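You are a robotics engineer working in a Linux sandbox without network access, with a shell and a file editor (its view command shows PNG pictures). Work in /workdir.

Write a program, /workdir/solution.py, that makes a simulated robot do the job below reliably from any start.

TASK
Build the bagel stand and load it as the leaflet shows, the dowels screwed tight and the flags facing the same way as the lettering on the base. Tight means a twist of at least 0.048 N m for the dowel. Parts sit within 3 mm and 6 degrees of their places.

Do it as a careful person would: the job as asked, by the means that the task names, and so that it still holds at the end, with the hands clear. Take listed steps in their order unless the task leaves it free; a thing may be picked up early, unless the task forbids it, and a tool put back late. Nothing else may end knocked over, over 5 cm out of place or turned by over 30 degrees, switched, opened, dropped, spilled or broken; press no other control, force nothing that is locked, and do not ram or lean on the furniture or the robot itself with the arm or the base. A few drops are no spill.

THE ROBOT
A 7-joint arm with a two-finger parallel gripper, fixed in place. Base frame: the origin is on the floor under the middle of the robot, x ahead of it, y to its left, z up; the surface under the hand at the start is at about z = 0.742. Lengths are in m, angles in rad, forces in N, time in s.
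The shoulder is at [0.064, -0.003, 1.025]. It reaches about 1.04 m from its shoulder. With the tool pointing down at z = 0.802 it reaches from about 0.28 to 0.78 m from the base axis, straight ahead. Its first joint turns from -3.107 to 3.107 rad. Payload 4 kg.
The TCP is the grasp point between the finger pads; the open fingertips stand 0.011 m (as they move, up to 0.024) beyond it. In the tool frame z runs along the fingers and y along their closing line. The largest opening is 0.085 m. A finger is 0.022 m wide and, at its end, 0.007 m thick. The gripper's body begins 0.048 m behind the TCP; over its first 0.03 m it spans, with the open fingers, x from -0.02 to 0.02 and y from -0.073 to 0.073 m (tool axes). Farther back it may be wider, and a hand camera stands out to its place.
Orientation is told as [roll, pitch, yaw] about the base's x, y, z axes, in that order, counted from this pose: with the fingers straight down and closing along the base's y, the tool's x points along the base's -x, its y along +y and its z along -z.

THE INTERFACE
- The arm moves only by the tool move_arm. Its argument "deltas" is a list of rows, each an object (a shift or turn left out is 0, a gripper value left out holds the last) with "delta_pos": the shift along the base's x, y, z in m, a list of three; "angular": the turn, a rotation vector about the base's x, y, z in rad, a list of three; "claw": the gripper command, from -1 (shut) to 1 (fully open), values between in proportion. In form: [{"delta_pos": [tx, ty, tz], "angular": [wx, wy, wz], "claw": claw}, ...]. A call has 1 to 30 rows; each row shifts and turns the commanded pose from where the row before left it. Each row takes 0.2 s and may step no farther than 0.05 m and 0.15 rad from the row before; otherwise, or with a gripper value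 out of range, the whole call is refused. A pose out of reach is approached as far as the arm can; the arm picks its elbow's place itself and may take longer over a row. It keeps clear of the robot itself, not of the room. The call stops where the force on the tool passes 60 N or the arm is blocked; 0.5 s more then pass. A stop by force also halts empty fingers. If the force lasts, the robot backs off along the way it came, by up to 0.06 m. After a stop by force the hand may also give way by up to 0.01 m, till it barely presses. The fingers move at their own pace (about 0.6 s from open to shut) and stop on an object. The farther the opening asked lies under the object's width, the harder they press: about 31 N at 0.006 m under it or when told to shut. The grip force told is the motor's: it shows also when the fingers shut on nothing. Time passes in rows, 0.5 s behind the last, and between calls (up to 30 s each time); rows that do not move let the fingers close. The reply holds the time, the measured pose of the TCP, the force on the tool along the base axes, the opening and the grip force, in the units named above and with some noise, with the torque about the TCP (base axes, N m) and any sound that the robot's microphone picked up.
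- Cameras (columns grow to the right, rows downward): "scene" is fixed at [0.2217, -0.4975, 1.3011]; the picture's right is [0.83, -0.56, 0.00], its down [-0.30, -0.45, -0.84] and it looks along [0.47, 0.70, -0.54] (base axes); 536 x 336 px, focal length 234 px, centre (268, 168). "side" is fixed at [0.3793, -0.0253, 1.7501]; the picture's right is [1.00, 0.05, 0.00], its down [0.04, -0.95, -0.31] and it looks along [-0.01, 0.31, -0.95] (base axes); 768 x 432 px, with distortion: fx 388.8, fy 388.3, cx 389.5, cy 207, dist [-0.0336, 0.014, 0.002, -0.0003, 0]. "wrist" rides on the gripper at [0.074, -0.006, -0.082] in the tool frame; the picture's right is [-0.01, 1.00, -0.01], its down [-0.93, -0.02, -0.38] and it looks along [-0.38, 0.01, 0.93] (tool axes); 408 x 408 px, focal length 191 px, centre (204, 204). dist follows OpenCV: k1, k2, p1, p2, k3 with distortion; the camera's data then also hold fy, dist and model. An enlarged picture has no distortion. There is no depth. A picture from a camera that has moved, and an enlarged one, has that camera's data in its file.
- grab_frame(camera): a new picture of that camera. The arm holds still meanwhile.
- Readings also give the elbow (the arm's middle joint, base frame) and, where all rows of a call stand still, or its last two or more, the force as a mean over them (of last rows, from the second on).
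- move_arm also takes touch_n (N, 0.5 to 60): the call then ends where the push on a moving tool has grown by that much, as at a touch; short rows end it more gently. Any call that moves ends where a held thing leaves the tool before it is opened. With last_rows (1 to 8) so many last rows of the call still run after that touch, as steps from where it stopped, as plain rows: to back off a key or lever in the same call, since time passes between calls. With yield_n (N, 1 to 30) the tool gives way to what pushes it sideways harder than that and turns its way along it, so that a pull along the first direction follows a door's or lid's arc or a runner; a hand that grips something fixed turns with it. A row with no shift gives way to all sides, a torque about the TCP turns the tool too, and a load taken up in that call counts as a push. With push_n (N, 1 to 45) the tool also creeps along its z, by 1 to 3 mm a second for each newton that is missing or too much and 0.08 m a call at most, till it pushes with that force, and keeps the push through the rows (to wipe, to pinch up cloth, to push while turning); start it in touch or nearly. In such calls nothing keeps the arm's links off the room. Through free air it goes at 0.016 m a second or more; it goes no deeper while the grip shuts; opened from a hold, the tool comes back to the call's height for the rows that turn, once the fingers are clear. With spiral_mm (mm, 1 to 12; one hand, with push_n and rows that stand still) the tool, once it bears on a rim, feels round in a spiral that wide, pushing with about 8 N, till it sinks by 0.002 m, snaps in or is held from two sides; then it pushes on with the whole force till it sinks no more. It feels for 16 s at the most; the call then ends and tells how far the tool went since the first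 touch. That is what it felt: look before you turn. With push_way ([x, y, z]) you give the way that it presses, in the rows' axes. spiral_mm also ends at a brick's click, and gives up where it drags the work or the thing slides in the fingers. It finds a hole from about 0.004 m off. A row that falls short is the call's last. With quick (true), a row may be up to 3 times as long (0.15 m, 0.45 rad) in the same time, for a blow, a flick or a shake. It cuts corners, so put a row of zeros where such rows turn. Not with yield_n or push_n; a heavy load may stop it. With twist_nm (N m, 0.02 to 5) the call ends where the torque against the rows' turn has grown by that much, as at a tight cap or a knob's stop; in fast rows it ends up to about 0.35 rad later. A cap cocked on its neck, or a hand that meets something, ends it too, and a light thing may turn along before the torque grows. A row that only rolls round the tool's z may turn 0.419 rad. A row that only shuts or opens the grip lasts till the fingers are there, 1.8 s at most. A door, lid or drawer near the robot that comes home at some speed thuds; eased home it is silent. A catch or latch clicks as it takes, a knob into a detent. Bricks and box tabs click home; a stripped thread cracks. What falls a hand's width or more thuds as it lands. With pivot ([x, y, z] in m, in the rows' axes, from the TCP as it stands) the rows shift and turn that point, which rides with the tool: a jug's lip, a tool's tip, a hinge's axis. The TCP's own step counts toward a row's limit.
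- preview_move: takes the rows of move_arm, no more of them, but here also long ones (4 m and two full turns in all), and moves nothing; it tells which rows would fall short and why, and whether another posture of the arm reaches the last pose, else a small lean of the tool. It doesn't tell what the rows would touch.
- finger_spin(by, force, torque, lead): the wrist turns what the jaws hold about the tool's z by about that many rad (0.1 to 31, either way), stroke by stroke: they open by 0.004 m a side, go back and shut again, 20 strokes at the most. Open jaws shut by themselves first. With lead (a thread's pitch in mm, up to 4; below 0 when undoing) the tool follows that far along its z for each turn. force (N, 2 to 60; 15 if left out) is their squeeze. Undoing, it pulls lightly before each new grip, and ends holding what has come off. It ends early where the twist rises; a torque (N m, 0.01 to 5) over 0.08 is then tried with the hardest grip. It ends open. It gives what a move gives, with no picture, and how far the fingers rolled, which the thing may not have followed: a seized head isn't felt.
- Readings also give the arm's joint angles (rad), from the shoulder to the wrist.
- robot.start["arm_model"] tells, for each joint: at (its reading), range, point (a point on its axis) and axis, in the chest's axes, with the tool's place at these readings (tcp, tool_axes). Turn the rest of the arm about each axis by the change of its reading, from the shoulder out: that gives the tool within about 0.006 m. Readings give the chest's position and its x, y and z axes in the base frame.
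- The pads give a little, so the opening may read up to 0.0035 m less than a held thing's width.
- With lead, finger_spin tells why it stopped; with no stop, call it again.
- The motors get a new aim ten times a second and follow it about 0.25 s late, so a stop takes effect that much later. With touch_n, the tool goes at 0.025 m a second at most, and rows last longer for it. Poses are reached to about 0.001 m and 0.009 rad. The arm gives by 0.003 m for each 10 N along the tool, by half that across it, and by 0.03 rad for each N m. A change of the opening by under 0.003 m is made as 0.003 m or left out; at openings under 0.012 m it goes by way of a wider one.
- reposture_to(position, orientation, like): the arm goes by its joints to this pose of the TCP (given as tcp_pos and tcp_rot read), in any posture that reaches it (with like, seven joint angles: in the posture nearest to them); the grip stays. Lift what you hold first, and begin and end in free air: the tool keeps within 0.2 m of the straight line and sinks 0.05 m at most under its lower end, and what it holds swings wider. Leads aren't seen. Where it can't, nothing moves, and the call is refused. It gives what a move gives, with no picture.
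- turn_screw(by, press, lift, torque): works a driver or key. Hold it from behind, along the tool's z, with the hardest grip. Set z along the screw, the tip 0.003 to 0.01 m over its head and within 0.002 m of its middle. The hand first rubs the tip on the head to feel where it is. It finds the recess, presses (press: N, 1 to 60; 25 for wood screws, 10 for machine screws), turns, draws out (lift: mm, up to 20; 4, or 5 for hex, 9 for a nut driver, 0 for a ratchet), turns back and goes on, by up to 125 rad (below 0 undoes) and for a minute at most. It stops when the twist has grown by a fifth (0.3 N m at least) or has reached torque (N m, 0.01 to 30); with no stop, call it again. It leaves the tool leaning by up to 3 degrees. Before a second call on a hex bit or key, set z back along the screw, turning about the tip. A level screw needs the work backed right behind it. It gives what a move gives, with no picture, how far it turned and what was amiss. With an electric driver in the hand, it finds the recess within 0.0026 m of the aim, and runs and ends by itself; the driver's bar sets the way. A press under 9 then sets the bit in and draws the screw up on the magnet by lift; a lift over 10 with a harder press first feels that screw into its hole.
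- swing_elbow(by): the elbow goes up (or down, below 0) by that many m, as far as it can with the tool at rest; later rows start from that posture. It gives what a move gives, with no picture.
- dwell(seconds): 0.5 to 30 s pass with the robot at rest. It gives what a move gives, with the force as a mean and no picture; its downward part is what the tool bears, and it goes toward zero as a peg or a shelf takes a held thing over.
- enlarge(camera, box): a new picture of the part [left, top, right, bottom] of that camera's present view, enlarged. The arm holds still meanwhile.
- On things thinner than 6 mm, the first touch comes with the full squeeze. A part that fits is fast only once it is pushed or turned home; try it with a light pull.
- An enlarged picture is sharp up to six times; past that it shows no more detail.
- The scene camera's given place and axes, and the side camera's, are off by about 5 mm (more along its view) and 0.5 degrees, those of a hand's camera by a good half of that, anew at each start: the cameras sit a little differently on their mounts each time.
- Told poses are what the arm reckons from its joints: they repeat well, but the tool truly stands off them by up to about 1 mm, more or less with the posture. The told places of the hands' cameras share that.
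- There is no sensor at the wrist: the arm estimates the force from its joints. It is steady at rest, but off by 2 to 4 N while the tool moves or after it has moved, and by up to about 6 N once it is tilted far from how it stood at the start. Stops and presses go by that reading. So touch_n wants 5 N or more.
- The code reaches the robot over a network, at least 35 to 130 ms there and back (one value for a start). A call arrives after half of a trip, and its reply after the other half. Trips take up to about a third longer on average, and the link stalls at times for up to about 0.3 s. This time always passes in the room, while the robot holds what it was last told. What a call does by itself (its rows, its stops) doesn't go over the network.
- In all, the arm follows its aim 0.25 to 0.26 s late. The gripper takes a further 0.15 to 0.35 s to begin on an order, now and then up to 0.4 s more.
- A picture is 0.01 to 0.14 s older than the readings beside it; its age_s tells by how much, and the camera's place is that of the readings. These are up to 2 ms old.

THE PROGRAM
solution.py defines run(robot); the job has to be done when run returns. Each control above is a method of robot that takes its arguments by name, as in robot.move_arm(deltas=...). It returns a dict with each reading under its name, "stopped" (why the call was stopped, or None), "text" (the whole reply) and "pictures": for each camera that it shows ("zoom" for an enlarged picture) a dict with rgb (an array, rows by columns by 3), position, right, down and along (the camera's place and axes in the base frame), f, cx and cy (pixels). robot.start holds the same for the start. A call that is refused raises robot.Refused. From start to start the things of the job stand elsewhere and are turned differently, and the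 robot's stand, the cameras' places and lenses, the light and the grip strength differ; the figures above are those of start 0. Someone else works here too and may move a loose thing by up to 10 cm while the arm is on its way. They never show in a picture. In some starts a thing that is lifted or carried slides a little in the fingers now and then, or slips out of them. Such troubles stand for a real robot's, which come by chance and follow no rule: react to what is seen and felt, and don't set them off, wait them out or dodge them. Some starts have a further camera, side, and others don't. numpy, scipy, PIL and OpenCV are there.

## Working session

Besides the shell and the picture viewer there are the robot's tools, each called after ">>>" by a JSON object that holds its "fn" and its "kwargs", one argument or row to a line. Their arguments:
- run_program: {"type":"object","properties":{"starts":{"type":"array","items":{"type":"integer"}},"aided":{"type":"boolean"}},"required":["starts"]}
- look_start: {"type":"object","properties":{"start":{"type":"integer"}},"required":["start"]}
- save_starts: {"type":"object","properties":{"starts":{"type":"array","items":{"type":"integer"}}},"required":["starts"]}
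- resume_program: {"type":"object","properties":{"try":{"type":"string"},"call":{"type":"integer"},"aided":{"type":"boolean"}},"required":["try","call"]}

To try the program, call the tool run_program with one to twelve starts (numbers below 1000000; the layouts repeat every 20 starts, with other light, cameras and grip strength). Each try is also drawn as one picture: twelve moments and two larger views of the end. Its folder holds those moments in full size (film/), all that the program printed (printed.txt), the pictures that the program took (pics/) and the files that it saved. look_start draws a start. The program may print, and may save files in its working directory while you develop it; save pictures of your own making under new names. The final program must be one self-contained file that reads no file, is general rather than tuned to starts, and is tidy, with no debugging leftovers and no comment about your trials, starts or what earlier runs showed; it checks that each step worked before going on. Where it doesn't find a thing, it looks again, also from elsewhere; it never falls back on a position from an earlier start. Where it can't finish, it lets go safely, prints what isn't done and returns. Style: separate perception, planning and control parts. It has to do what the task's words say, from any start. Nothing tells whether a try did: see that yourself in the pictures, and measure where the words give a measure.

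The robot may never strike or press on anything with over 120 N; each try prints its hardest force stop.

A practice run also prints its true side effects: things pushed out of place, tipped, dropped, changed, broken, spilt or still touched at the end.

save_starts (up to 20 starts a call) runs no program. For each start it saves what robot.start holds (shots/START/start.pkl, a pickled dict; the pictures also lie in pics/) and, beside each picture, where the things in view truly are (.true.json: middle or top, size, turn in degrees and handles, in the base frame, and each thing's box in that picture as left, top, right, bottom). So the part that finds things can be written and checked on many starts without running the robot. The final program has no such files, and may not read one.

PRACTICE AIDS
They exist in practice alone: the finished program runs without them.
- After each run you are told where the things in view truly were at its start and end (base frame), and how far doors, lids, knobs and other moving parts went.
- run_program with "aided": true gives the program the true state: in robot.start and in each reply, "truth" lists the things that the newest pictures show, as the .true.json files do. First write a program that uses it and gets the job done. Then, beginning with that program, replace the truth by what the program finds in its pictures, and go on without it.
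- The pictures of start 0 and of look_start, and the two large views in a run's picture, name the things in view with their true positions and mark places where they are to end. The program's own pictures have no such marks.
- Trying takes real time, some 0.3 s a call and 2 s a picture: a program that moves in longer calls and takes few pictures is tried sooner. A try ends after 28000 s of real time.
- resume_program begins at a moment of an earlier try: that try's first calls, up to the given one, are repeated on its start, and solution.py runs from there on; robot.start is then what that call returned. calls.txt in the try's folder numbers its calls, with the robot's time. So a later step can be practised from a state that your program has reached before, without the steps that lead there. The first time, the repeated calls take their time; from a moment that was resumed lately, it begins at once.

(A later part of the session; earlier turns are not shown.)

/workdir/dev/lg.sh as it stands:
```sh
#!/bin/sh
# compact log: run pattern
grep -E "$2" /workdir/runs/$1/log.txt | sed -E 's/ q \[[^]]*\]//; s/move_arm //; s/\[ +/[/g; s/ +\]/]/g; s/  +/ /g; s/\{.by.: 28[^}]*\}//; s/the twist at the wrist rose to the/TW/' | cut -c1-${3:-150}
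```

View /workdir/runs/048_start62/film.png

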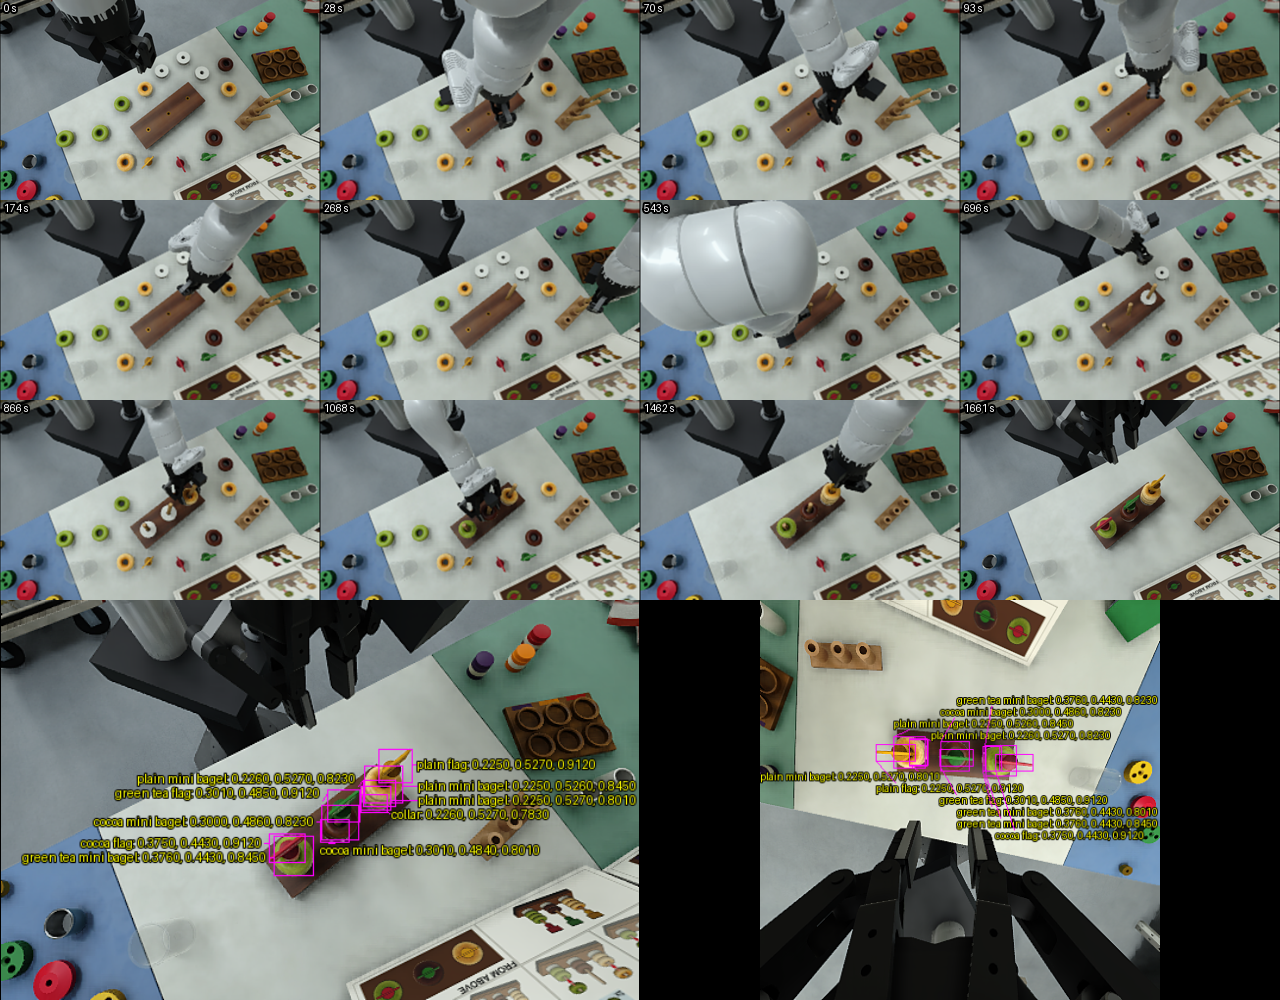

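```bash
cd /workdir && cat dev/seg.sh dev/pics.py; dev/seg.sh 048_start61 216 224; dev/seg.sh 048_start61 683 691; dev/lg.sh 048_start61 'CHOSE|revisit' 140 | grep -E 'pic|CHOSE'
```

```text
#!/bin/sh
# log segment: run first last [cols]
awk -F'[][]' -v a=$2 -v b=$3 '$2>=a && $2<=b' /workdir/runs/$1/log.txt | grep -v '\] pic' | sed -E "s/\{'position[^}]*\}//; s/ q \[[^]]*\]//; s/move_arm //; s/\[ +/[/g; s/ +\]/]/g; s/  +/ /g; s/the force on the tool changed by.*//" | cut -c1-${4:-130}
# usage: pics.py COLS SIZE RUN:call,call-call ...
import sys; sys.path.insert(0,'/workdir/dev')
from data import *
g=[]
for a in sys.argv[3:]:
    r,cs=a.split(':'); L,x,s=load(r); C=set()
    for c in cs.split(','): q=c.split('-'); C|=set(range(int(q[0]),int(q[-1])+1))
    for l in L:
        if l['call'] in C:
            im=cv2.resize(l['rgb'][:,:,::-1],(int(sys.argv[2]),)*2,interpolation=cv2.INTER_AREA); cv2.putText(im,'%d %s'%(l['call'],l['tag']),(2,12),0,0.42,(255,0,0),1); g.append(im)
sheet(g,int(sys.argv[1]))
[216] thread_on 22 {'touch_n': 9} t700 [0.3523 0.4259 0.7943] F [-1.3 -1.8 2.4] op 0.0504 31.0N 
[217] let_go 2 t702 [0.3522 0.4273 0.7942] F [-0.6 0.5 0.9] op 0.0596 0.0N 
[218] thread_on 8 t704 [0.3525 0.4276 0.9336] F [-2.1 0.5 0.5] op 0.0596 0.0N 
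[219] reposture_to inspect 0 t708 [0.2506 0.5683 0.9262] F [-0.7 0.3 -1.2] op 0.0596 0.0N 
[220] reposture_to inspect 0 t711 [0.2921 0.5695 0.9259] F [-2.5 -0.8 2.3] op 0.0596 0.0N 
[222] reposture_to inspect 0 t713 [0.3926 0.4199 0.9599] F [-0.3 0.6 -0.4] op 0.0596 0.0N 
[223] fit inspect dowel beech m 1.00 d [-0.6 0.4 0.1] rot [0. 0. 0.] [0.3546 0.4293 0.8887]
[223] fit inspect dowel beech m 1.00 d [-0.3 0.4 0.1] rot [0. 0. 0.] [0.3548 0.4294 0.8887]
[223] fit inspect collar white m 1.00 d [-0.1 -0.2 0.] rot [-1.2 0.2 0.] [0.3551 0.4287 0.7695]
[223] MISFIT white collar on the middle 0.21
[223] STATE saved 5
[223] NOTE SETBACK fetch no part for the next step is found within the hand's reach
[224] reposture_to survey 0 t716 [0.5133 0.202 1.0944] F [-1. 1.8 -0.4] op 0.0596 0.1N 
[683] let_go 2 t1494 [0.2906 0.4785 0.9206] F [1.3 0.8 2.4] op 0.0328 0.0N 
[684] thread_on 4 t1495 [0.2905 0.4787 0.9712] F [1.8 0.9 1.7] op 0.0328 0.1N 
[685] reposture_to inspect 0 t1497 [0.1861 0.3763 1.0405] F [0.3 -0.2 2.2] op 0.0328 0.0N 
[687] reposture_to inspect 0 t1500 [0.3468 0.3208 1.0182] F [-1. 0.7 0.4] op 0.0328 0.0N 
[688] fit inspect flag yellow m 0.94 d [0.1 -0.5 -0.6] rot [0.1 -0.4 -1.2] [0.2887 0.4804 0.8917]
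[688] MISFIT yellow flag on the left 0.21
[688] STATE saved 16
[689] reposture_to revisit 0 t1503 [0.5167 0.53 0.9513] F [-0.4 -0.1 2.1] op 0.0328 0.0N 
[690] NOTE SETBACK fetch no part for the next step is found within the hand's reach
[691] reposture_to survey 0 t1508 [0.5132 0.2025 1.0942] F [0.3 1.6 1.2] op 0.0328 0.1N 
[42] pic 26 revisit
[44] pic 27 revisit
[50] CHOSE dowel beech [0.2373 0.6719 0.877] m 1.00 tilt 0.06 lean 0.25 w 0.011 op 0.032 skew 0.0
[82] pic 34 revisit
[85] pic 35 revisit
[94] CHOSE dowel beech [0.2583 0.6293 0.8781] m 0.96 tilt 0.05 lean 0.25 w 0.011 op 0.032 skew 0.0
[126] pic 42 revisit
[128] pic 43 revisit
[134] CHOSE dowel beech [0.2173 0.7141 0.8774] m 1.00 tilt 0.05 lean 0.25 w 0.011 op 0.032 skew 0.0
[165] pic 50 revisit
[174] CHOSE collar white [0.3679 0.1887 0.7418] m 0.90 tilt 0.00 lean 0.65 w 0.051 op 0.065 skew 0.0
[195] pic 56 revisit
[197] pic 57 revisit
[204] CHOSE collar white [0.3873 0.6489 0.7417] m 0.93 tilt 0.00 lean 0.65 w 0.051 op 0.065 skew 0.0
[246] pic 76 revisit
[248] pic 77 revisit
[262] CHOSE collar white [0.249 0.3504 0.7413] m 0.97 tilt 0.00 lean 0.65 w 0.051 op 0.065 skew 0.0
[286] pic 86 revisit
[308] CHOSE bagel brown [0.3517 0.2877 0.7444] m 1.00 tilt 0.00 lean 0.65 w 0.056 op 0.070 skew 0.0
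[326] pic 92 revisit
[347] CHOSE bagel golden [0.4629 0.1303 0.7445] m 0.81 tilt 0.00 lean 0.65 w 0.056 op 0.070 skew 0.0
[369] pic 98 revisit
[385] CHOSE bagel lime [0.4845 0.2945 0.7445] m 0.92 tilt 0.00 lean 0.65 w 0.056 op 0.070 skew 0.0
[405] pic 104 revisit
[426] CHOSE bagel brown [0.1579 0.4705 0.7444] m 1.00 tilt 0.00 lean 0.65 w 0.056 op 0.070 skew 0.0
[444] pic 110 revisit
[466] CHOSE bagel lime [0.571 0.2309 0.7445] m 0.95 tilt 0.00 lean 0.65 w 0.056 op 0.070 skew 0.0
[484] pic 116 revisit
[508] CHOSE bagel golden [0.462 0.4544 0.7446] m 0.94 tilt 0.00 lean 0.00 w 0.056 op 0.070 skew 0.0
[557] CHOSE bagel golden [0.2884 0.4775 0.8098] m 1.00 tilt 0.01 lean 0.65 w 0.056 op 0.070 skew 0.0
[568] pic 125 revisit
[589] CHOSE bagel lime [0.169 0.5602 0.7445] m 0.90 tilt 0.00 lean 0.30 w 0.056 op 0.070 skew 0.0
[610] pic 131 revisit
[622] CHOSE bagel golden [0.397 0.7754 0.7446] m 0.78 tilt 0.00 lean 0.65 w 0.056 op 0.070 skew 0.0
[641] pic 137 revisit
[648] CHOSE flag red [0.5575 0.387 0.7537] m 0.97 tilt 0.00 lean 0.00 w 0.004 op 0.030 skew 0.0
[665] pic 143 revisit
[672] CHOSE flag yellow [0.561 0.4717 0.7535] m 0.90 tilt 0.00 lean 0.30 w 0.004 op 0.030 skew 0.0
[690] pic 149 revisit
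[747] CHOSE flag green [0.4651 0.591 0.7545] m 0.93 tilt 0.00 lean 0.30 w 0.004 op 0.030 skew 0.0
```

```bash
cd /workdir && sed -n 1,470p src/2_perception.py
```

```text
# ====================================================================== perception

# Colour classes: least and most hue (degrees), least saturation, least and most value.
COLOURS = dict(wood=(0, 52, 0.30, 0.05, 0.80), beech=(18, 56, 0.22, 0.15, 9),
               golden=(24, 58, 0.25, 0.25, 9), brown=(-25, 32, 0.22, 0.04, 0.62),
               lime=(56, 102, 0.28, 0.15, 9), yellow=(26, 60, 0.40, 0.22, 9),
               red=(-35, 19, 0.42, 0.16, 9), green=(96, 170, 0.34, 0.08, 0.80))
KIT_COLOURS = dict(dowel=("beech",), collar=("white",), bagel=("golden", "brown", "lime"),
                   flag=("yellow", "red", "green"))
MAP_CELL = 0.002
FAIR_MATCH, SURE_MATCH = 0.55, 0.72


def told_pose(picture):
    axes = np.column_stack([picture[name] for name in ("right", "down", "along")])
    return pose_of(picture["position"], turn(turn_vector(axes)))


def hull_of(pixels):
    """Indices of the pixels on their convex hull, in order."""
    return cv2.convexHull(pixels.astype(np.float32), returnPoints=False)[:, 0]


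def paint_hulls(size, clouds):
    mask = np.zeros(size, np.uint8)
    for pixels in clouds:
        polygon = np.clip(pixels[hull_of(pixels)], -3e4, 3e4)
        cv2.fillConvexPoly(mask, np.round(polygon).astype(np.int32), 1)
    return mask


def sample(image, pixels):
    """Values of an image at fractional pixels; zero outside of it."""
    grid = pixels.reshape(len(pixels), -1, 2).astype(np.float32)
    values = cv2.remap(image, grid, None, cv2.INTER_LINEAR)
    return values.reshape(pixels.shape[:-1] + image.shape[2:])


def paper_colour(rgb):
    """The colour cast of a picture, from its palest pixels that are not burnt out."""
    pixels = rgb.reshape(-1, 3).astype(np.float32)
    pixels = pixels[pixels.max(1) <= max(248, np.percentile(pixels.max(1), 10))]
    pale = np.median(pixels[pixels.min(1) >= np.percentile(pixels.min(1), 75)], axis=0) + 1
    return pale / pale.mean()


class View:
    """A picture of the hand's camera, with its true pose and the region that the hand hides."""

    def __init__(self, picture, mount_error, cast, hand_pieces):
        self.picture, self.cast = picture, cast
        self.pose = told_pose(picture) @ mount_error
        self.eye, self.f = self.pose[:3, 3], picture["f"]
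        self.centre = np.array([picture["cx"], picture["cy"]]) - 0.5
        self.free = np.pad(np.ones(np.subtract(picture["rgb"].shape[:2], 2), np.float32), 1)
        self._hide(hand_pieces)
        self._masks = {}

    def _hide(self, pieces):
        hidden = paint_hulls(self.free.shape, [self.project(piece) for piece in pieces])
        margin = 2 * int(0.006 * self.f) + 3
        self.free = self.free * (1 - cv2.dilate(hidden, np.ones((margin, margin))))

    def without(self, things):
        """The same view with the regions of these things left out."""
        view = copy.copy(self)
        view._hide([piece for thing in things for piece in thing.pieces])
        return view

    def moved(self, shift):
        """The same picture, taken to be from a place that is shifted."""
        view = copy.copy(self)
        view.pose, view.eye = shifted(self.pose, shift), self.eye + shift
        return view

    def unshaded(self):
        """The same view, with edges only where the colour changes and not where the light does."""
        view = copy.copy(self)
        view.hsv, view.rgb = self.hsv, self.rgb / (self.rgb.mean(axis=2, keepdims=True) + 0.1)
        return view

    @cached_property
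    def rgb(self):
        balanced = self.picture["rgb"] / (255 * self.cast)
        return cv2.GaussianBlur(balanced.astype(np.float32), (0, 0), 0.7)

    @cached_property
    def hsv(self):
        """Hue from -90 to 270 degrees, saturation, and value against the picture's white."""
        hue, saturation, value = cv2.split(cv2.cvtColor(self.rgb, cv2.COLOR_RGB2HSV))
        white = max(np.percentile(self.rgb.min(axis=2), 90), 0.6)
        return (hue + 90) % 360 - 90, saturation, value / np.float32(white)

    def mask(self, colour):
        if colour not in self._masks:
            hue, saturation, value = self.hsv
            if colour == "white":
                found = (saturation < 0.2) & (value > 0.4)
            else:
                first, last, strong, dark, light = COLOURS[colour]
                found = ((hue > first) & (hue < last) & (saturation > strong)
                         & (value > dark) & (value < light))
            self._masks[colour] = found.astype(np.float32)
        return self._masks[colour]

    def project(self, points):
        local = (points - self.eye) @ self.pose[:3, :3]
        return self.centre + self.f * local[..., :2] / np.maximum(local[..., 2:], 0.004)

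    def rays(self, pixels):
        flat = (np.asarray(pixels, float) - self.centre) / self.f
        return unit(flat @ self.pose[:3, :2].T + self.pose[:3, 2])

    def on_level(self, pixels, z):
        rays = self.rays(pixels)
        return self.eye + rays * (z - self.eye[2]) / rays[..., 2:]

    def sees(self, points):
        return sample(self.free, self.project(points)) > 0.99

    def pixel_size(self, point):
        return max((point - self.eye) @ self.pose[:3, 2], 0.02) / self.f


# ---- Fitting a shape's outline to the edges in pictures.

def stations_round(loop, spacing):
    """Fractional indices along a closed convex line. They crowd at bends, so that ends count."""
    sides = np.diff(loop, axis=0)
    lengths, headings = norm(sides, axis=1), bearing(sides.T)
    bends = np.abs(wrap(headings - np.roll(headings, 1)))
    run = np.append(0, np.cumsum(lengths + 0.06 * lengths.sum() * (bends + np.roll(bends, -1))))
    count = max(int(lengths.sum() / spacing), 4)
    return np.interp((np.arange(count) + 0.5) * run[-1] / count, run, np.arange(len(run)))


def outline(thing, view, count=110):
    """Points along the outline that the view shows of a thing, with their outward normals."""
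    pieces = thing.pieces
    from_above = apply(inverse(thing.pose), view.eye)[2] > thing.shape.points[:, 2].max()
    rims = [apply(thing.pose, rim) for rim in thing.shape.rims if from_above]
    pixels = view.project(thing.points)
    origin, zoom = pixels.min(axis=0), 400 / max(np.ptp(pixels, axis=0).max(), 1)

    def drawn(points):
        return (view.project(points) - origin) * zoom + 10

    def border(cloud):
        flat = drawn(cloud)
        order = hull_of(flat)
        order = np.append(order, order[0])
        loop = cloud[order]
        place = stations_round(flat[order], 1200 / count)
        a, b = loop[place.astype(int)], loop[np.minimum(place.astype(int) + 1, len(loop) - 1)]
        points = a + (b - a) * (place % 1)[:, None]
        normals = unit(np.cross(a - view.eye, b - a))
        return points, normals * np.sign(np.sum(normals * (points - cloud.mean(0)), 1))[:, None]

    points, normals = map(np.vstack, zip(*map(border, pieces)))
    body = paint_hulls((420, 420), [drawn(piece) for piece in pieces])
    outward = unit(drawn(points + 0.001 * normals) - drawn(points))
    bare = sample(body, drawn(points) + 2 * outward) == 0
    points, normals = map(np.vstack, zip((points[bare], normals[bare]), *map(border, rims)))
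    exposed = points[:, 2] > thing.hidden_under
    seen = exposed & view.sees(points + 0.001 * normals) & view.sees(points - 0.001 * normals)
    return points[seen], normals[seen], seen.sum() / max(exposed.sum(), 20)


def edges_across(view, points, normals, reach, keep=4):
    """For each point, the offsets along its normal and the weights of the strongest edges."""
    step = max(0.6 * view.pixel_size(points.mean(axis=0)), reach / 30)
    offsets = step * np.arange(-int(reach / step) - 4, int(reach / step) + 5)
    lines = points[:, None] + offsets[:, None] * normals[:, None]
    along = unit(np.cross(normals, points - view.eye))[:, None] * max(step, 0.0004)
    colours = sum(sample(view.rgb, view.project(lines + k * along)) for k in (-1, 0, 1)) / 3
    visible = view.sees(lines)
    change = norm(colours[:, 2:] - colours[:, :-2], axis=2) * visible[:, 2:] * visible[:, :-2]
    before, middle, after = change[:, :-2], change[:, 1:-1], change[:, 2:]
    peaks = middle * ((middle > before) & (middle >= after))
    between = 0.5 * (after - before) / np.maximum(2 * middle - before - after, 1e-6)
    best = np.argsort(-peaks, axis=1)[:, :keep]
    strength = np.take_along_axis(peaks, best, 1)
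    places = np.take_along_axis(offsets[2:-2] + step * np.clip(between, -1, 1), best, 1)
    grain = np.clip(3.5 * np.percentile(middle[middle > 0], 25) if middle.any() else 0, 0.02, 0.06)
    clear = strength ** 3 / (strength ** 3 + grain ** 3)
    return places, clear * (0.6 + 0.4 * strength / np.maximum(strength[:, :1], 1e-6))


def slack(shift=0.0, rise=0.0, tilt=0.0, yaw=0.0):
    """How far a guessed pose may be off: spreads of its shift and turn in the base's axes."""
    return np.diag([shift, shift, rise, tilt, tilt, yaw])


def edge_evidence(thing, views, spread, share):
    """Outline points' sensitivities to a change of pose, their edges and their precision."""
    found = []
    for view in views:
        points, normals, seen = outline(thing, view)
        if seen < 0.15:
            continue
        gains = np.hstack([normals, np.cross(points - thing.position, normals)]) @ spread
        precision = max(0.0003, 0.6 * view.pixel_size(thing.position))
        reach = 3 * precision + 2.5 * share * np.percentile(norm(gains, axis=1), 90)
        found.append((gains, *edges_across(view, points, normals, reach),
                      np.full(len(points), precision)))
    return [np.concatenate(column) for column in zip(*found)]


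def snap_to_edges(evidence, moved, share, tries):
    """The change of pose, in units of its spread, that lays the outline on most edges."""
    gains, places, weights, precision = evidence
    change = np.random.default_rng(0).normal(size=(tries, gains.shape[1])) * share
    change[0] = 0
    blur = 0.5 * share * np.median(norm(gains, axis=1))
    trust = min(1.0, 60 / len(gains))
    for fade in (1, 0.7, 0.5, 0.3, 0.2, 0.1, 0, 0, 0):
        width = np.hypot(precision, fade * blur)
        misses = places - (change @ gains.T)[..., None]
        pull = weights * np.exp(-0.5 * (misses / width[:, None]) ** 2)
        total = pull.sum(axis=2)
        aim = (pull * places).sum(axis=2) / np.maximum(total, 1e-9)
        weighted = (trust * total / (total + 0.2) / width ** 2)[:, None] * gains.T
        change = np.linalg.solve(weighted @ gains + np.eye(gains.shape[1]),
                                 weighted @ aim[..., None] - moved[:, None])[..., 0]
    merit = pull.max(axis=2).mean(axis=1) - 0.004 * np.sum((moved + change) ** 2, axis=1)
    return change[np.argmax(merit)]


def edge_share(thing, view, points, normals):
    """The share of these outline points that lie on an edge of the picture."""
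    near = 0.0007 + 0.7 * view.pixel_size(thing.position)
    places, weights = edges_across(view, points, normals, 3 * near, keep=3)
    return (weights * np.exp(-0.5 * (places / near) ** 4)).max(axis=1).mean()


def colour_share(thing, view):
    """The share of a thing's silhouette that has its colour."""
    floor = [-np.inf, -np.inf, thing.hidden_under]
    body = paint_hulls(view.free.shape, [view.project(np.maximum(p, floor)) for p in thing.pieces])
    depth = cv2.distanceTransform(body, cv2.DIST_L2, 3) * view.free
    core = depth > min(2 + 0.0007 / view.pixel_size(thing.position), 0.6 * depth.max())
    return view.mask(thing.colour)[core].sum() / max(core.sum(), 1)


def evenness(ring, view):
    """1 where a ring's face changes gently all the way round, 0 where it has holes or print."""
    side = np.sign((view.eye - ring.position) @ ring.pose[:3, 2])
    radius = (ring.shape.bore + ring.shape.solids[0].half[0]) / 2
    crest = apply(ring.pose, circle(radius, side * ring.shape.height / 2, 48))
    light, seen = sample(view.rgb, view.project(crest)).max(axis=1) + 0.1, view.sees(crest)
    jumps = np.abs(light - np.roll(light, 2)) * (seen & np.roll(seen, 2)) / light.max()
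    return np.interp(np.percentile(jumps, 88), [0.2, 0.45], [1, 0])


def match_of(thing, views):
    """0 to 1: how well the views bear out a thing's outline and colour."""
    usual_edges, usual_colour = dict(bagel=(0.82, 0.9), dowel=(0.85, 0.9),
                                     flag=(1.0, 0.7)).get(thing.kind, (0.95, 0.85))
    merits, weights = [], []
    for view in views:
        points, normals, seen = outline(thing, view)
        if seen > 0.15:
            merits.append(min(1.0, edge_share(thing, view, points, normals) / usual_edges)
                          * min(1.0, colour_share(thing, view) / usual_colour)
                          * (evenness(thing, view) if thing.is_ring else 1))
            weights.append(seen)
    return float(np.dot(merits, weights) / max(sum(weights), 0.3))


def fit(guess, views, spread):
    """The thing moved from its guessed pose to where the views show it, with its match."""
    thing, moved = guess, np.zeros(spread.shape[1])
    for share, tries in ((1.0, 40), (0.35, 12), (0.1, 1)):
        evidence = edge_evidence(thing, views, spread, share)
        if not evidence:
            return replace(guess, match=0.0)
        change = snap_to_edges(evidence, moved, share, tries)
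        moved, step = moved + change, spread @ change
        thing = thing.at(pose_of(thing.position + step[:3], turn(step[3:]) @ thing.pose[:3, :3]))
    return replace(thing, match=match_of(thing, views))


def fit_held(guess, view, hand):
    """A thing between the fingers, which may have slid along the pads and turned between them.

    Of all but a ring, the fingers hide and shade too much to tell its height or its colour.
    """
    across, fits = hand[:3, 1], []
    for shift, tilt in ((0.002, 0.015), (0.004, 0.06), (0.006, 0.15)):
        spread = np.zeros((6, 5))
        spread[:3, :3] = np.column_stack([shift * np.cross(UP, across), 0.001 * across,
                                          0.75 * shift * guess.is_ring * UP])
        spread[3:, 3:] = np.column_stack([tilt * across,
                                          0.03 * (guess.kind == "flag") * guess.pose[:3, 2]])
        seen = fit(guess, [view], spread)
        if seen.match and not seen.is_ring:
            seen = replace(seen, match=edge_share(seen, view, *outline(seen, view)[:2]))
        fits.append(seen)
        if seen.match > 0.87:
            break
    return max(fits, key=lambda thing: thing.match - 0.03 * fits.index(thing))


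def anchored(view, post):
    """The view, shifted so that it shows a post exactly where that is taken to be."""
    seen = fit(post, [view], np.vstack([0.002 * view.pose[:3, :2], np.zeros((3, 2))]))
    return view.moved(post.position - seen.position) if seen.match > FAIR_MATCH else view


def fit_seated(seat, post, views):
    """A part near its seat, measured so that the errors of the camera's place don't count.

    A ring is measured against its post. Other parts have no play, so a small shift isn't real.
    """
    if seat.is_ring:
        bare = replace(post, hidden_under=seat.points[:, 2].max() + 0.003)
        views = [anchored(view, bare).without([bare]) for view in views]
    seen = fit(seat, views, slack(0.002, 0.002, 0.03, 0.1 * (seat.kind == "flag")))
    if not seat.is_ring and norm(seen.position - seat.position) < 0.005:
        return seen.at(pose_of(seat.position, seen.pose[:3, :3]))
    return seen


# ---- Finding things without a guess.

class TableMap:
    """Several views laid over one another on level planes round a point of the table."""

    def __init__(self, views, middle, radius, cell=MAP_CELL):
        self.views, self.cell = views, cell
        self.corner, self.size = middle[:2] - radius, int(2 * radius / cell)
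        self._layers = {}

    def lay_out(self, view, image, z):
        plane = np.array([[self.cell, 0, self.corner[0]], [0, self.cell, self.corner[1]],
                          [0, 0, z]]) - np.outer(view.eye, UP)
        lens = np.array([[view.f, 0, view.centre[0]], [0, view.f, view.centre[1]], UP])
        return cv2.warpPerspective(image, lens @ view.pose[:3, :3].T @ plane, (self.size,) * 2,
                                   flags=cv2.INTER_LINEAR | cv2.WARP_INVERSE_MAP)

    def blend(self, images, z):
        """The mean and the least of what the views show at each cell of a level."""
        seen = np.array([self.lay_out(view, view.free, z) > 0.99 for view in self.views])
        values = np.array([self.lay_out(*pair, z) for pair in zip(self.views, images)])
        mean = (values * seen).sum(axis=0) / np.maximum(seen.sum(axis=0), 1)
        return mean.astype(np.float32), np.where(seen, values, np.float32(1)).min(axis=0)

    def layer(self, colour, z):
        key = colour, round(z, 3)
        if key not in self._layers:
            self._layers[key] = self.blend([view.mask(colour) for view in self.views], z)
        return self._layers[key]

    def stencil(self, thing, z):
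        """Which cells round the origin a thing fills at a level, and which lie just outside."""
        half = int((norm(thing.points[:, :2], axis=1).max() + 0.014) / self.cell)
        x, y = np.meshgrid(*[np.arange(-half, half + 1) * self.cell] * 2)
        cells = np.dstack([x, y, np.full_like(x, z)])
        gap = np.min([solid.distance(cells) for solid in thing.solids], axis=0)
        bore = np.hypot(x, y) - thing.shape.bore if thing.is_ring else np.ones_like(x)
        areas = [(gap < 0.0003) & (bore > 0.002), (gap > 0.005) & (gap < 0.012), bore < -0.0025]
        return [(area / area.sum()).astype(np.float32) for area in areas if area.any()]

    def likeness(self, thing, z):
        """For each cell, how well the thing's section at a level fits when it stands there."""
        inside, *outside = self.stencil(thing, z)
        mean, least = self.layer(thing.colour, z)
        filled = cv2.filter2D(mean, -1, inside)
        if thing.colour == "white":
            light = self.blend([view.hsv[2] for view in self.views], z)[0]
            face, hole = cv2.filter2D(light, -1, inside), cv2.filter2D(light, -1, outside[1])
            uneven = np.sqrt(np.abs(cv2.filter2D(light ** 2, -1, inside) - face ** 2))
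            return filled * np.tanh(4 * (face - hole - 2 * uneven)) * (face > 0.75)
        return filled - np.mean([cv2.filter2D(least, -1, area) for area in outside], axis=0)

    def candidates(self, thing, levels, yaws, most, least=0.35):
        """The likeliest places for a thing that is given as it would rest over the origin."""
        turned = [thing.at(upright((0, 0, 0), yaw) @ thing.pose) for yaw in yaws]
        scores = np.array([np.mean([self.likeness(t, z) for z in levels], axis=0) for t in turned])
        best = scores.max(axis=0)
        peaks = np.argwhere((best == maximum_filter(best, int(0.04 / self.cell))) & (best > least))
        found = []
        for row, column in sorted(peaks, key=lambda cell: -best[tuple(cell)]):
            guess = turned[np.argmax(scores[:, row, column])]
            shift = np.append(self.corner + self.cell * np.array([column, row]), 0)
            guess = replace(guess, pose=shifted(guess.pose, shift), match=best[row, column])
            if all(level_distance(guess.pose, other.pose) > 0.02 for other in found):
                found.append(guess)
            if len(found) == most:
                break
        return found


def half_turn(steps):
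    return np.arange(steps) * np.pi / steps


def base_candidates(views, middle, table, shape, least):
    """Where the base may be, the likeliest first; which end is which stays open."""
    base = Thing("base", "wood", shape, np.eye(4)).resting(table * UP)
    chart = TableMap(views, middle, 0.6, 2 * MAP_CELL)
    return chart.candidates(base, [base.position[2] - 0.002], half_turn(36), 3, least)


def find_insert(view, guess, reach):
    """The pixel at the middle of the base's dark hole nearest to the guess, or None."""
    grey = view.rgb[..., :2].mean(axis=2)
    dark = (grey < 0.5 * np.median(grey[view.mask("wood") > 0] if view.mask("wood").any() else 0))
    holes = []
    for contour in cv2.findContours(dark.astype(np.uint8), cv2.RETR_LIST, cv2.CHAIN_APPROX_NONE)[0]:
        if len(contour) < 12:
            continue
        rim = (1000 * (view.on_level(contour[:, 0], guess[2]) - guess))[:, :2].astype(np.float32)
        middle, sizes, _ = cv2.fitEllipse(rim)
        radii = np.array(sizes) / 2000 / INSERT_RADIUS
        smooth = abs(cv2.contourArea(rim) - np.pi * np.prod(sizes) / 4) < 0.05 * np.prod(sizes)
        if smooth and 0.6 < radii.min() and radii.max() < min(1.3, 1.2 * radii.min()):
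            holes.append(np.append(middle, 0) / 1000)
    nearest = min(holes, key=norm, default=None)
    return None if nearest is None or norm(nearest) > reach else view.project(guess + nearest)


def hole_places(base_pose, scale):
    return apply(base_pose, np.outer([-1, 0, 1], [PITCH * scale, 0, 0]))


def calibrate(sightings, base_pose):
    """The base's pose, the kit's scale and the camera's mount error that explain the sightings.

    A sighting is (view, number of the hole, its pixel). The worst miss is returned as well.
    """
    first = np.concatenate([base_pose[:3, 3], [bearing(base_pose[:3, 0]), 1], np.zeros(6)])
    doubt = np.array([0.02, 0.02, 0.01, 0.2, 0.05] + [0.003, 0.003, 0.005] + [0.005] * 3)

    def unpack(x):
        return upright(x[:3], x[3]), x[4], pose_of(x[5:8], turn(x[8:]))

    def misses(x):
        pose, scale, mount_error = unpack(x)
        holes, errors = hole_places(pose, scale), []
        for view, number, pixel in sightings:
            local = apply(inverse(told_pose(view.picture) @ mount_error), holes[number])
            errors.extend(local[:2] - local[2] * (pixel - view.centre) / view.f)
        return np.array(errors)

    best = least_squares(lambda x: np.append(misses(x) / 0.0002, (x - first) / doubt), first,
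                         x_scale=doubt, loss="soft_l1", f_scale=2).x
    return *unpack(best), np.abs(misses(best)).max()


def side_face(base, side):
    """A grid of points on the middle of the base's long side toward +y (1) or -y (-1)."""
    length, width, height = 2 * base.shape.solids[0].half
    x, z = np.meshgrid(np.linspace(-0.2, 0.2, 200) * length, np.linspace(-0.2, -0.8, 24) * height)
    return apply(base.pose, np.dstack([x, np.full_like(x, side * width / 2), z]))


def lettering_score(view, face):
    """How strongly light and dark strokes alternate all along a side of the base."""
    grey = sample(view.rgb, view.project(face)).min(axis=2)
    strokes = np.abs(cv2.blur(grey, (3, 5)) - cv2.blur(grey, (17, 5)))
    return float(np.median(strokes.mean(axis=0).reshape(10, -1).mean(axis=1)))


BASE_SLACK = slack(0.004, yaw=0.04)
RESTING_SLACK = dict(dowel=slack(0.004, 0.001, tilt=0.04), collar=slack(0.003, 0.0005),
                     bagel=slack(0.003, 0.0002), flag=slack(0.003, 0.0005, yaw=0.2))
```

```bash
cd /workdir && sed -n 470,757p src/2_perception.py; python3 dev/pics.py 4 320 048_start61:165,195,197,690
```

```text
def best_of(things):
    return max(things, key=lambda thing: thing.match)


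def share_seen(view, thing):
    return view.sees(thing.points[::3]).mean()


def is_gone(thing, views):
    """Whether the views show the place of a thing, and not the thing."""
    views = [view for view in views if share_seen(view, thing) > 0.9]
    return bool(views) and fit(thing, views, RESTING_SLACK[thing.kind] / 2).match < 0.3


def refine(guess, views, spread, yaws=(0,)):
    """The best fit to those views that show the thing, from a guess that may be turned wrongly."""
    views = sorted(views, key=lambda view: -share_seen(view, guess))[:4]
    if share_seen(views[0], guess) < 0.6:
        return replace(guess, match=0.0)
    starts = [guess.at(pose_of(guess.position, turn(yaw * UP) @ guess.pose[:3, :3])) for yaw in yaws]
    best = best_of(fit(start, views, spread) for start in starts)
    return best_of([best, fit(best, views, spread)]) if 0.25 < best.match < SURE_MATCH else best


def find_standing(chart, part, level):
    """Parts like this one that stand on a level the right way up; dowels stand in their rack."""
    part, yaws, most = part.resting(level * UP), [0], 6
    sections = dict(dowel=(0.45, 0.65, 0.85, 1.0), collar=(0.9,), bagel=(0.55,),
                    flag=(0.2, 0.55, 0.9))[part.kind]
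    if part.kind == "dowel":
        part = replace(part, pose=shifted(part.pose, RACK_FLOOR * UP), hidden_under=level + CUP_HEIGHT)
    if part.kind == "flag":
        yaws, most = half_turn(12), 4
    guesses = chart.candidates(part, level + np.array(sections) * part.shape.height, yaws, most, 0.3)
    return [refine(guess, chart.views, RESTING_SLACK[part.kind], yaws[::4]) for guess in guesses]


def overlap(a, b):
    """Whether two things, as they were found, claim the same room."""
    return any(np.min(solid.distance(other.middle[None])) < 0.003
               for one, other in ((a, b), (b, a)) for solid in one.solids)


def best_distinct(things):
    """The things that match fairly well, without those that overlap a better one."""
    kept = []
    for thing in sorted(things, key=lambda thing: -thing.match):
        if thing.match > FAIR_MATCH and not any(overlap(thing, other) for other in kept):
            kept.append(thing)
    return kept


def kit_parts(shapes):
    return [Thing(kind, colour, shapes[kind], np.eye(4))
            for kind, colours in KIT_COLOURS.items() for colour in colours]


# ---- Finding parts that have fallen, and may lie any way up.

def bare_wood(view, base):
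    """Where a view shows the base itself and not something that lies on it."""
    within = cv2.dilate(paint_hulls(view.free.shape, [view.project(base.points)]), np.ones((5, 5)))
    if not np.any(within * view.free):
        return within
    tone = np.log(cv2.blur(view.rgb, (3, 3)) + 0.04) @ [[1, 0, 0.5], [-1, -1, 0.5], [0, 1, 0]]
    red, blue, light = cv2.split(tone - np.median(tone[within * view.free > 0], axis=0))
    return within * (np.hypot(red / 0.15, blue / 0.3) < 1) * (light < 0.3)


def traces(view, part, base):
    """Where a view shows a part's colour; for a white part, as pale as the table, white's edges."""
    mask, pixel = view.mask(part.colour), float(view.eye[2] - base.position[2]) / view.f
    if part.colour == "white":
        steps = cv2.morphologyEx(view.rgb, cv2.MORPH_GRADIENT, np.ones((3, 3))).mean(axis=2)
        edges = (steps > max(3 * np.median(steps), 0.03)) * cv2.dilate(mask, np.ones((3, 3)))
        distance = cv2.distanceTransform(np.uint8(edges * view.free == 0), cv2.DIST_L2, 3)
        return view.free / (1 + (distance * pixel / 0.002) ** 2)
    mask = cv2.medianBlur(np.float32(mask * (1 - bare_wood(view, base))), 3)
    if part.kind == "flag":  # fill in its letters
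        mask = cv2.morphologyEx(mask, cv2.MORPH_CLOSE, np.ones((2 * int(0.002 / pixel) + 3,) * 2))
    return view.free * cv2.blur(mask, (3, 3))


def probes(part, count=70):
    """Points of a part, from its middle, that leave traces in a view, and points that don't."""
    shape = part.shape
    if part.colour == "white":
        outer, _, bore = shape.rims
        return np.vstack([outer, bore[::3]]), np.vstack([(outer + bore)[::2] / 2, 1.25 * outer[::2]])
    low, high = shape.points.min(axis=0) - 0.01, shape.points.max(axis=0) + 0.01
    cloud = low + (high - low) * Halton(3, scramble=False).random(4000)
    gaps = shape.distance(cloud)
    return [cloud[chosen][:count] - shape.middle
            for chosen in ((gaps < 0) & (gaps > -0.002), (gaps > 0.004) & (gaps < 0.009))]


def tumbled_candidates(views, part, base, low, high):
    """Likely poses of a part that lies in the box between two corners, the likeliest first.

    Random poses are scored by how they cover the part's traces; the best are varied further.
    """
    random = np.random.default_rng(0)
    images = [np.dstack([traces(view, part, base), view.free]) for view in views]
    inside, around = probes(part)

    def traced(points):
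        total = sum(sample(image, view.project(points)) for view, image in zip(views, images))
        return (total[..., 0] / np.maximum(total[..., 1], 2)) ** 2 * (points[..., 2] > low[2])

    def fittest(places, turns):
        axes = turns.as_matrix()
        inner, outer = [traced(places[:, None] + cloud @ axes.transpose(0, 2, 1)).mean(axis=1)
                        for cloud in (inside, around)]
        order = np.argsort(0.7 * outer - inner)
        niches = np.round(np.hstack([places / 0.04, axes[:, :, 2] / 0.6]))[order]
        best = order[np.sort(np.unique(niches, axis=0, return_index=True)[1])[:120]]
        return places[best], turns[best]

    seeds = random.uniform(low, high, (400, 500, 3))
    seeds = seeds[traced(seeds) > 0.5]
    if not len(seeds):
        return []
    turns = Rotation.from_quat(random.normal(size=(8000, 4)))
    places, turns = fittest(random.choice(seeds, 8000) - turns.apply(random.choice(inside, 8000)),
                            turns)
    for step in np.geomspace(0.008, 0.001, 9):
        parents = np.repeat(np.arange(len(places)), 20)
        noise = random.normal(size=(len(parents), 6)) * step
        noise[::20] = 0
        twist = Rotation.from_rotvec(noise[:, 3:] / norm(inside, axis=1).mean())
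        places, turns = fittest(places[parents] + noise[:, :3], twist * turns[parents])
    return [part.at(pose_of(place - axes @ part.shape.middle, axes))
            for place, axes in zip(places, turns.as_matrix())]


def spread_out(things, most, distance, angle=np.inf):
    """The first of the things that differ from one another in place or in their axis."""
    kept = []
    for thing in things:
        if all(norm(thing.middle - other.middle) > distance
               or angle_between(thing.pose[:3, 2], other.pose[:3, 2]) > angle for other in kept):
            kept.append(thing)
    return kept[:most]


def fit_tumbled(guess, views):
    """The best fit from a guess that may be off in any way."""
    angle = 0.008 / np.ptp(guess.shape.points, axis=0).max()
    spread = slack(0.003, 0.003, angle, angle)
    spread[:3, 3:] = angle * np.cross(np.eye(3), guess.position - guess.middle).T
    spins = (0, -0.4, 0.4) if guess.kind == "flag" else (0,)
    return best_of(refine(guess.spun(spin), views, spread) for spin in spins)


def fit_lying_dowel(guess, views):
    """The dowel as fitted by its shaft, then slid and reversed to where its ends are seen."""
    views = [view.unshaded() for view in views]
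    shaft = replace(guess.shape, pieces=guess.shape.pieces[:1])
    seen = replace(fit_tumbled(replace(guess, shape=shaft), views), shape=guess.shape)

    def end_edges(dowel):
        score = 0
        for view in views:
            points, normals, _ = outline(dowel, view, 300)
            ends = np.abs((points - dowel.middle) @ dowel.pose[:3, 2]) > 0.41 * dowel.shape.height
            if ends.any():
                score += ends.sum() * (edge_share(dowel, view, points[ends], normals[ends]) - 0.3)
        return score

    if seen.match < 0.3:
        return seen
    reverse = replace(replace(seen, shape=shaft).overturned(), shape=guess.shape)
    seen = max((dowel.at(dowel.pose @ pose_of(shift * UP)) for dowel in (seen, reverse)
                for shift in np.linspace(-0.015, 0.015, 16)), key=end_edges)
    return fit(seen, views, slack(0.0007, 0.0007, 0.005, 0.005))


def find_tumbled(views, part, base, known, spot, reach):
    """The best match for a part within reach of a spot, other than the things that are known."""
    table, open_views = base.points[:, 2].min(), [view.without(known) for view in views]
    box = np.append(spot[:2] - reach, table), np.append(spot[:2] + reach, table + 0.16)
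    guesses = spread_out(tumbled_candidates(open_views, part, base, *box), 5, 0.015, 0.4)
    found = [(fit_lying_dowel if part.kind == "dowel" else fit_tumbled)(guess, views)
             for guess in guesses]
    return best_of([replace(part, match=0.0)] + [
        thing for thing in found if not any(overlap(thing, other) for other in known)])


def underside_score(bagel, view):
    """Over 0 where the side that is taken for a bagel's top shows the underside's pale patch."""
    facing = unit(view.eye - bagel.position) @ bagel.pose[:3, 2]
    radius, _, top = bagel.shape.solids[0].half
    circles = [apply(bagel.pose, circle(k * radius, np.sign(facing) * top)) for k in (0.57, 0.74)]
    inner, outer = sample(view.rgb, view.project(np.array(circles))).mean(axis=2) + 0.02
    return facing ** 3 * (np.median(np.log(inner / outer)) - 0.13)


def right_way_round(part, views):
    """The part with its top at the true end, which the outline of a round part leaves open."""
    if part.kind == "flag":
        return part
    if part.kind == "bagel":
        reversed_ends = sum(underside_score(part, view) for view in views) > 0
    else:
        reversed_ends = tilt_of(part.pose) > dict(collar=np.pi / 2, dowel=2.9)[part.kind]
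    part = part.overturned() if reversed_ends else part
    return part.spun(bearing(part.pose[2]) - np.pi / 2)


def levelled(part, levels):
    """The part exactly as it can rest on one of the levels, where it is seen nearly so."""
    hinge = unit(np.cross(UP, part.pose[:3, 2]))
    for tilt, level in itertools.product((0, FALLEN_TILT[part.kind]), levels):
        rest = part.resting(np.append(part.middle[:2], level),
                            turn((tilt - tilt_of(part.pose)) * hinge) @ part.pose[:3, :3])
        if np.abs(rest.points - part.points).max() < 0.004:
            return rest
    return part


# ---- Reading the leaflet's "from above" panel. The page is measured in widths of that panel.

PANEL_HEIGHT, PAGE_SIZE, PAGE_MIDDLE = 0.345, np.array([2.37, 1.72]), np.array([-0.56, 0.75])
PANEL_FOOT, PAGE_LEAN = 0.0167, 0.51


@dataclass
class Leaflet:
    """The colours of the bagels and flags on the posts from left to right, and the board."""
    bagels: tuple
    flags: tuple
    board: list
    match: float


def dark_quadrangles(view):
    """Corners of the dark four-sided patches that lie wholly in a view."""
    _, saturation, value = view.hsv
    dark = (value * (1 - saturation) < 0.4).astype(np.uint8)
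    dark = cv2.morphologyEx(dark, cv2.MORPH_OPEN, np.ones((3, 3)))
    for contour in cv2.findContours(dark, cv2.RETR_LIST, cv2.CHAIN_APPROX_NONE)[0]:
        rough = cv2.approxPolyDP(contour, 0.025 * cv2.arcLength(contour, True), True)[:, 0]
        pixels = contour[:, 0].astype(np.float32)
        if len(rough) != 4 or cv2.contourArea(contour) < 1200 or sample(view.free, pixels).min() < 1:
            continue
        sides = []
        for a, b in zip(rough, np.roll(rough, -1, axis=0)):
            along = (pixels - a) @ unit(b - a) / norm(b - a)
            off = norm(pixels - a - np.outer(along, b - a), axis=1)
            on_side = np.vstack([pixels[(np.abs(along - 0.5) < 0.4) & (off < 5)], a, b])
            dx, dy, x, y = cv2.fitLine(on_side, cv2.DIST_HUBER, 0, 0.01, 0.01)[:, 0]
            sides.append(np.cross([x, y, 1], [dx, dy, 0]))
        crossings = np.cross(np.roll(sides, 1, axis=0), sides)
        yield crossings[:, :2] / crossings[:, 2:]


def colour_order(view, page, radius, colours):
    """Which colour each of the panel's three discs has at a radius, and how clearly so."""
    ring = circle(radius, 0)
    ring = ring[np.abs(ring[:, 1]) > 0.4 * radius]
    discs = [cv2.perspectiveTransform((ring[None, :, :2] + [x, PANEL_HEIGHT / 2]), page)[0]
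             for x in (-1 / 3, 0, 1 / 3)]
    return max((np.mean([sample(view.mask(colour), disc) for colour, disc in zip(order, discs)]),
                order) for order in itertools.permutations(colours))


def read_leaflets(view, table):
    """What the view shows of panels with three loaded posts, on a board that stands on the table."""
    panel = np.array([[-0.5, 0, 0], [0.5, 0, 0], [0.5, PANEL_HEIGHT, 0], [-0.5, PANEL_HEIGHT, 0]])
    for quadrangle, first in itertools.product(dark_quadrangles(view), range(4)):
        pixels = np.roll(quadrangle, first, axis=0)
        left, right = view.on_level(pixels[:2], table + PANEL_FOOT)
        width = norm(right - left)
        pose = pose_of((left + right) / 2,
                       turn(bearing(right - left) * UP) @ turn([np.pi / 2 - PAGE_LEAN, 0, 0]))
        miss = np.abs(view.project(apply(pose, panel * width)) - pixels).max()
        if not 0.1 < width < 0.3 or miss > 0.12 * norm(pixels[1] - pixels[0]):
            continue
        page = cv2.getPerspectiveTransform(np.float32(panel[:, :2]), np.float32(pixels))
        bagel_match, bagels = colour_order(view, page, 0.075, KIT_COLOURS["bagel"])
        flag_match, flags = colour_order(view, page, 0.022, KIT_COLOURS["flag"])
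        middle, half = PAGE_MIDDLE * width, PAGE_SIZE * width / 2
        board = [Solid(pose @ pose_of([*middle, -0.002]), np.append(half, 0.006)),
                 Solid(pose @ pose_of([*middle, -0.04]), np.append(half - 0.03, 0.03))]
        if min(bagel_match, flag_match) > FAIR_MATCH:
            yield Leaflet(bagels, flags, board, bagel_match + flag_match - miss / 20)
```

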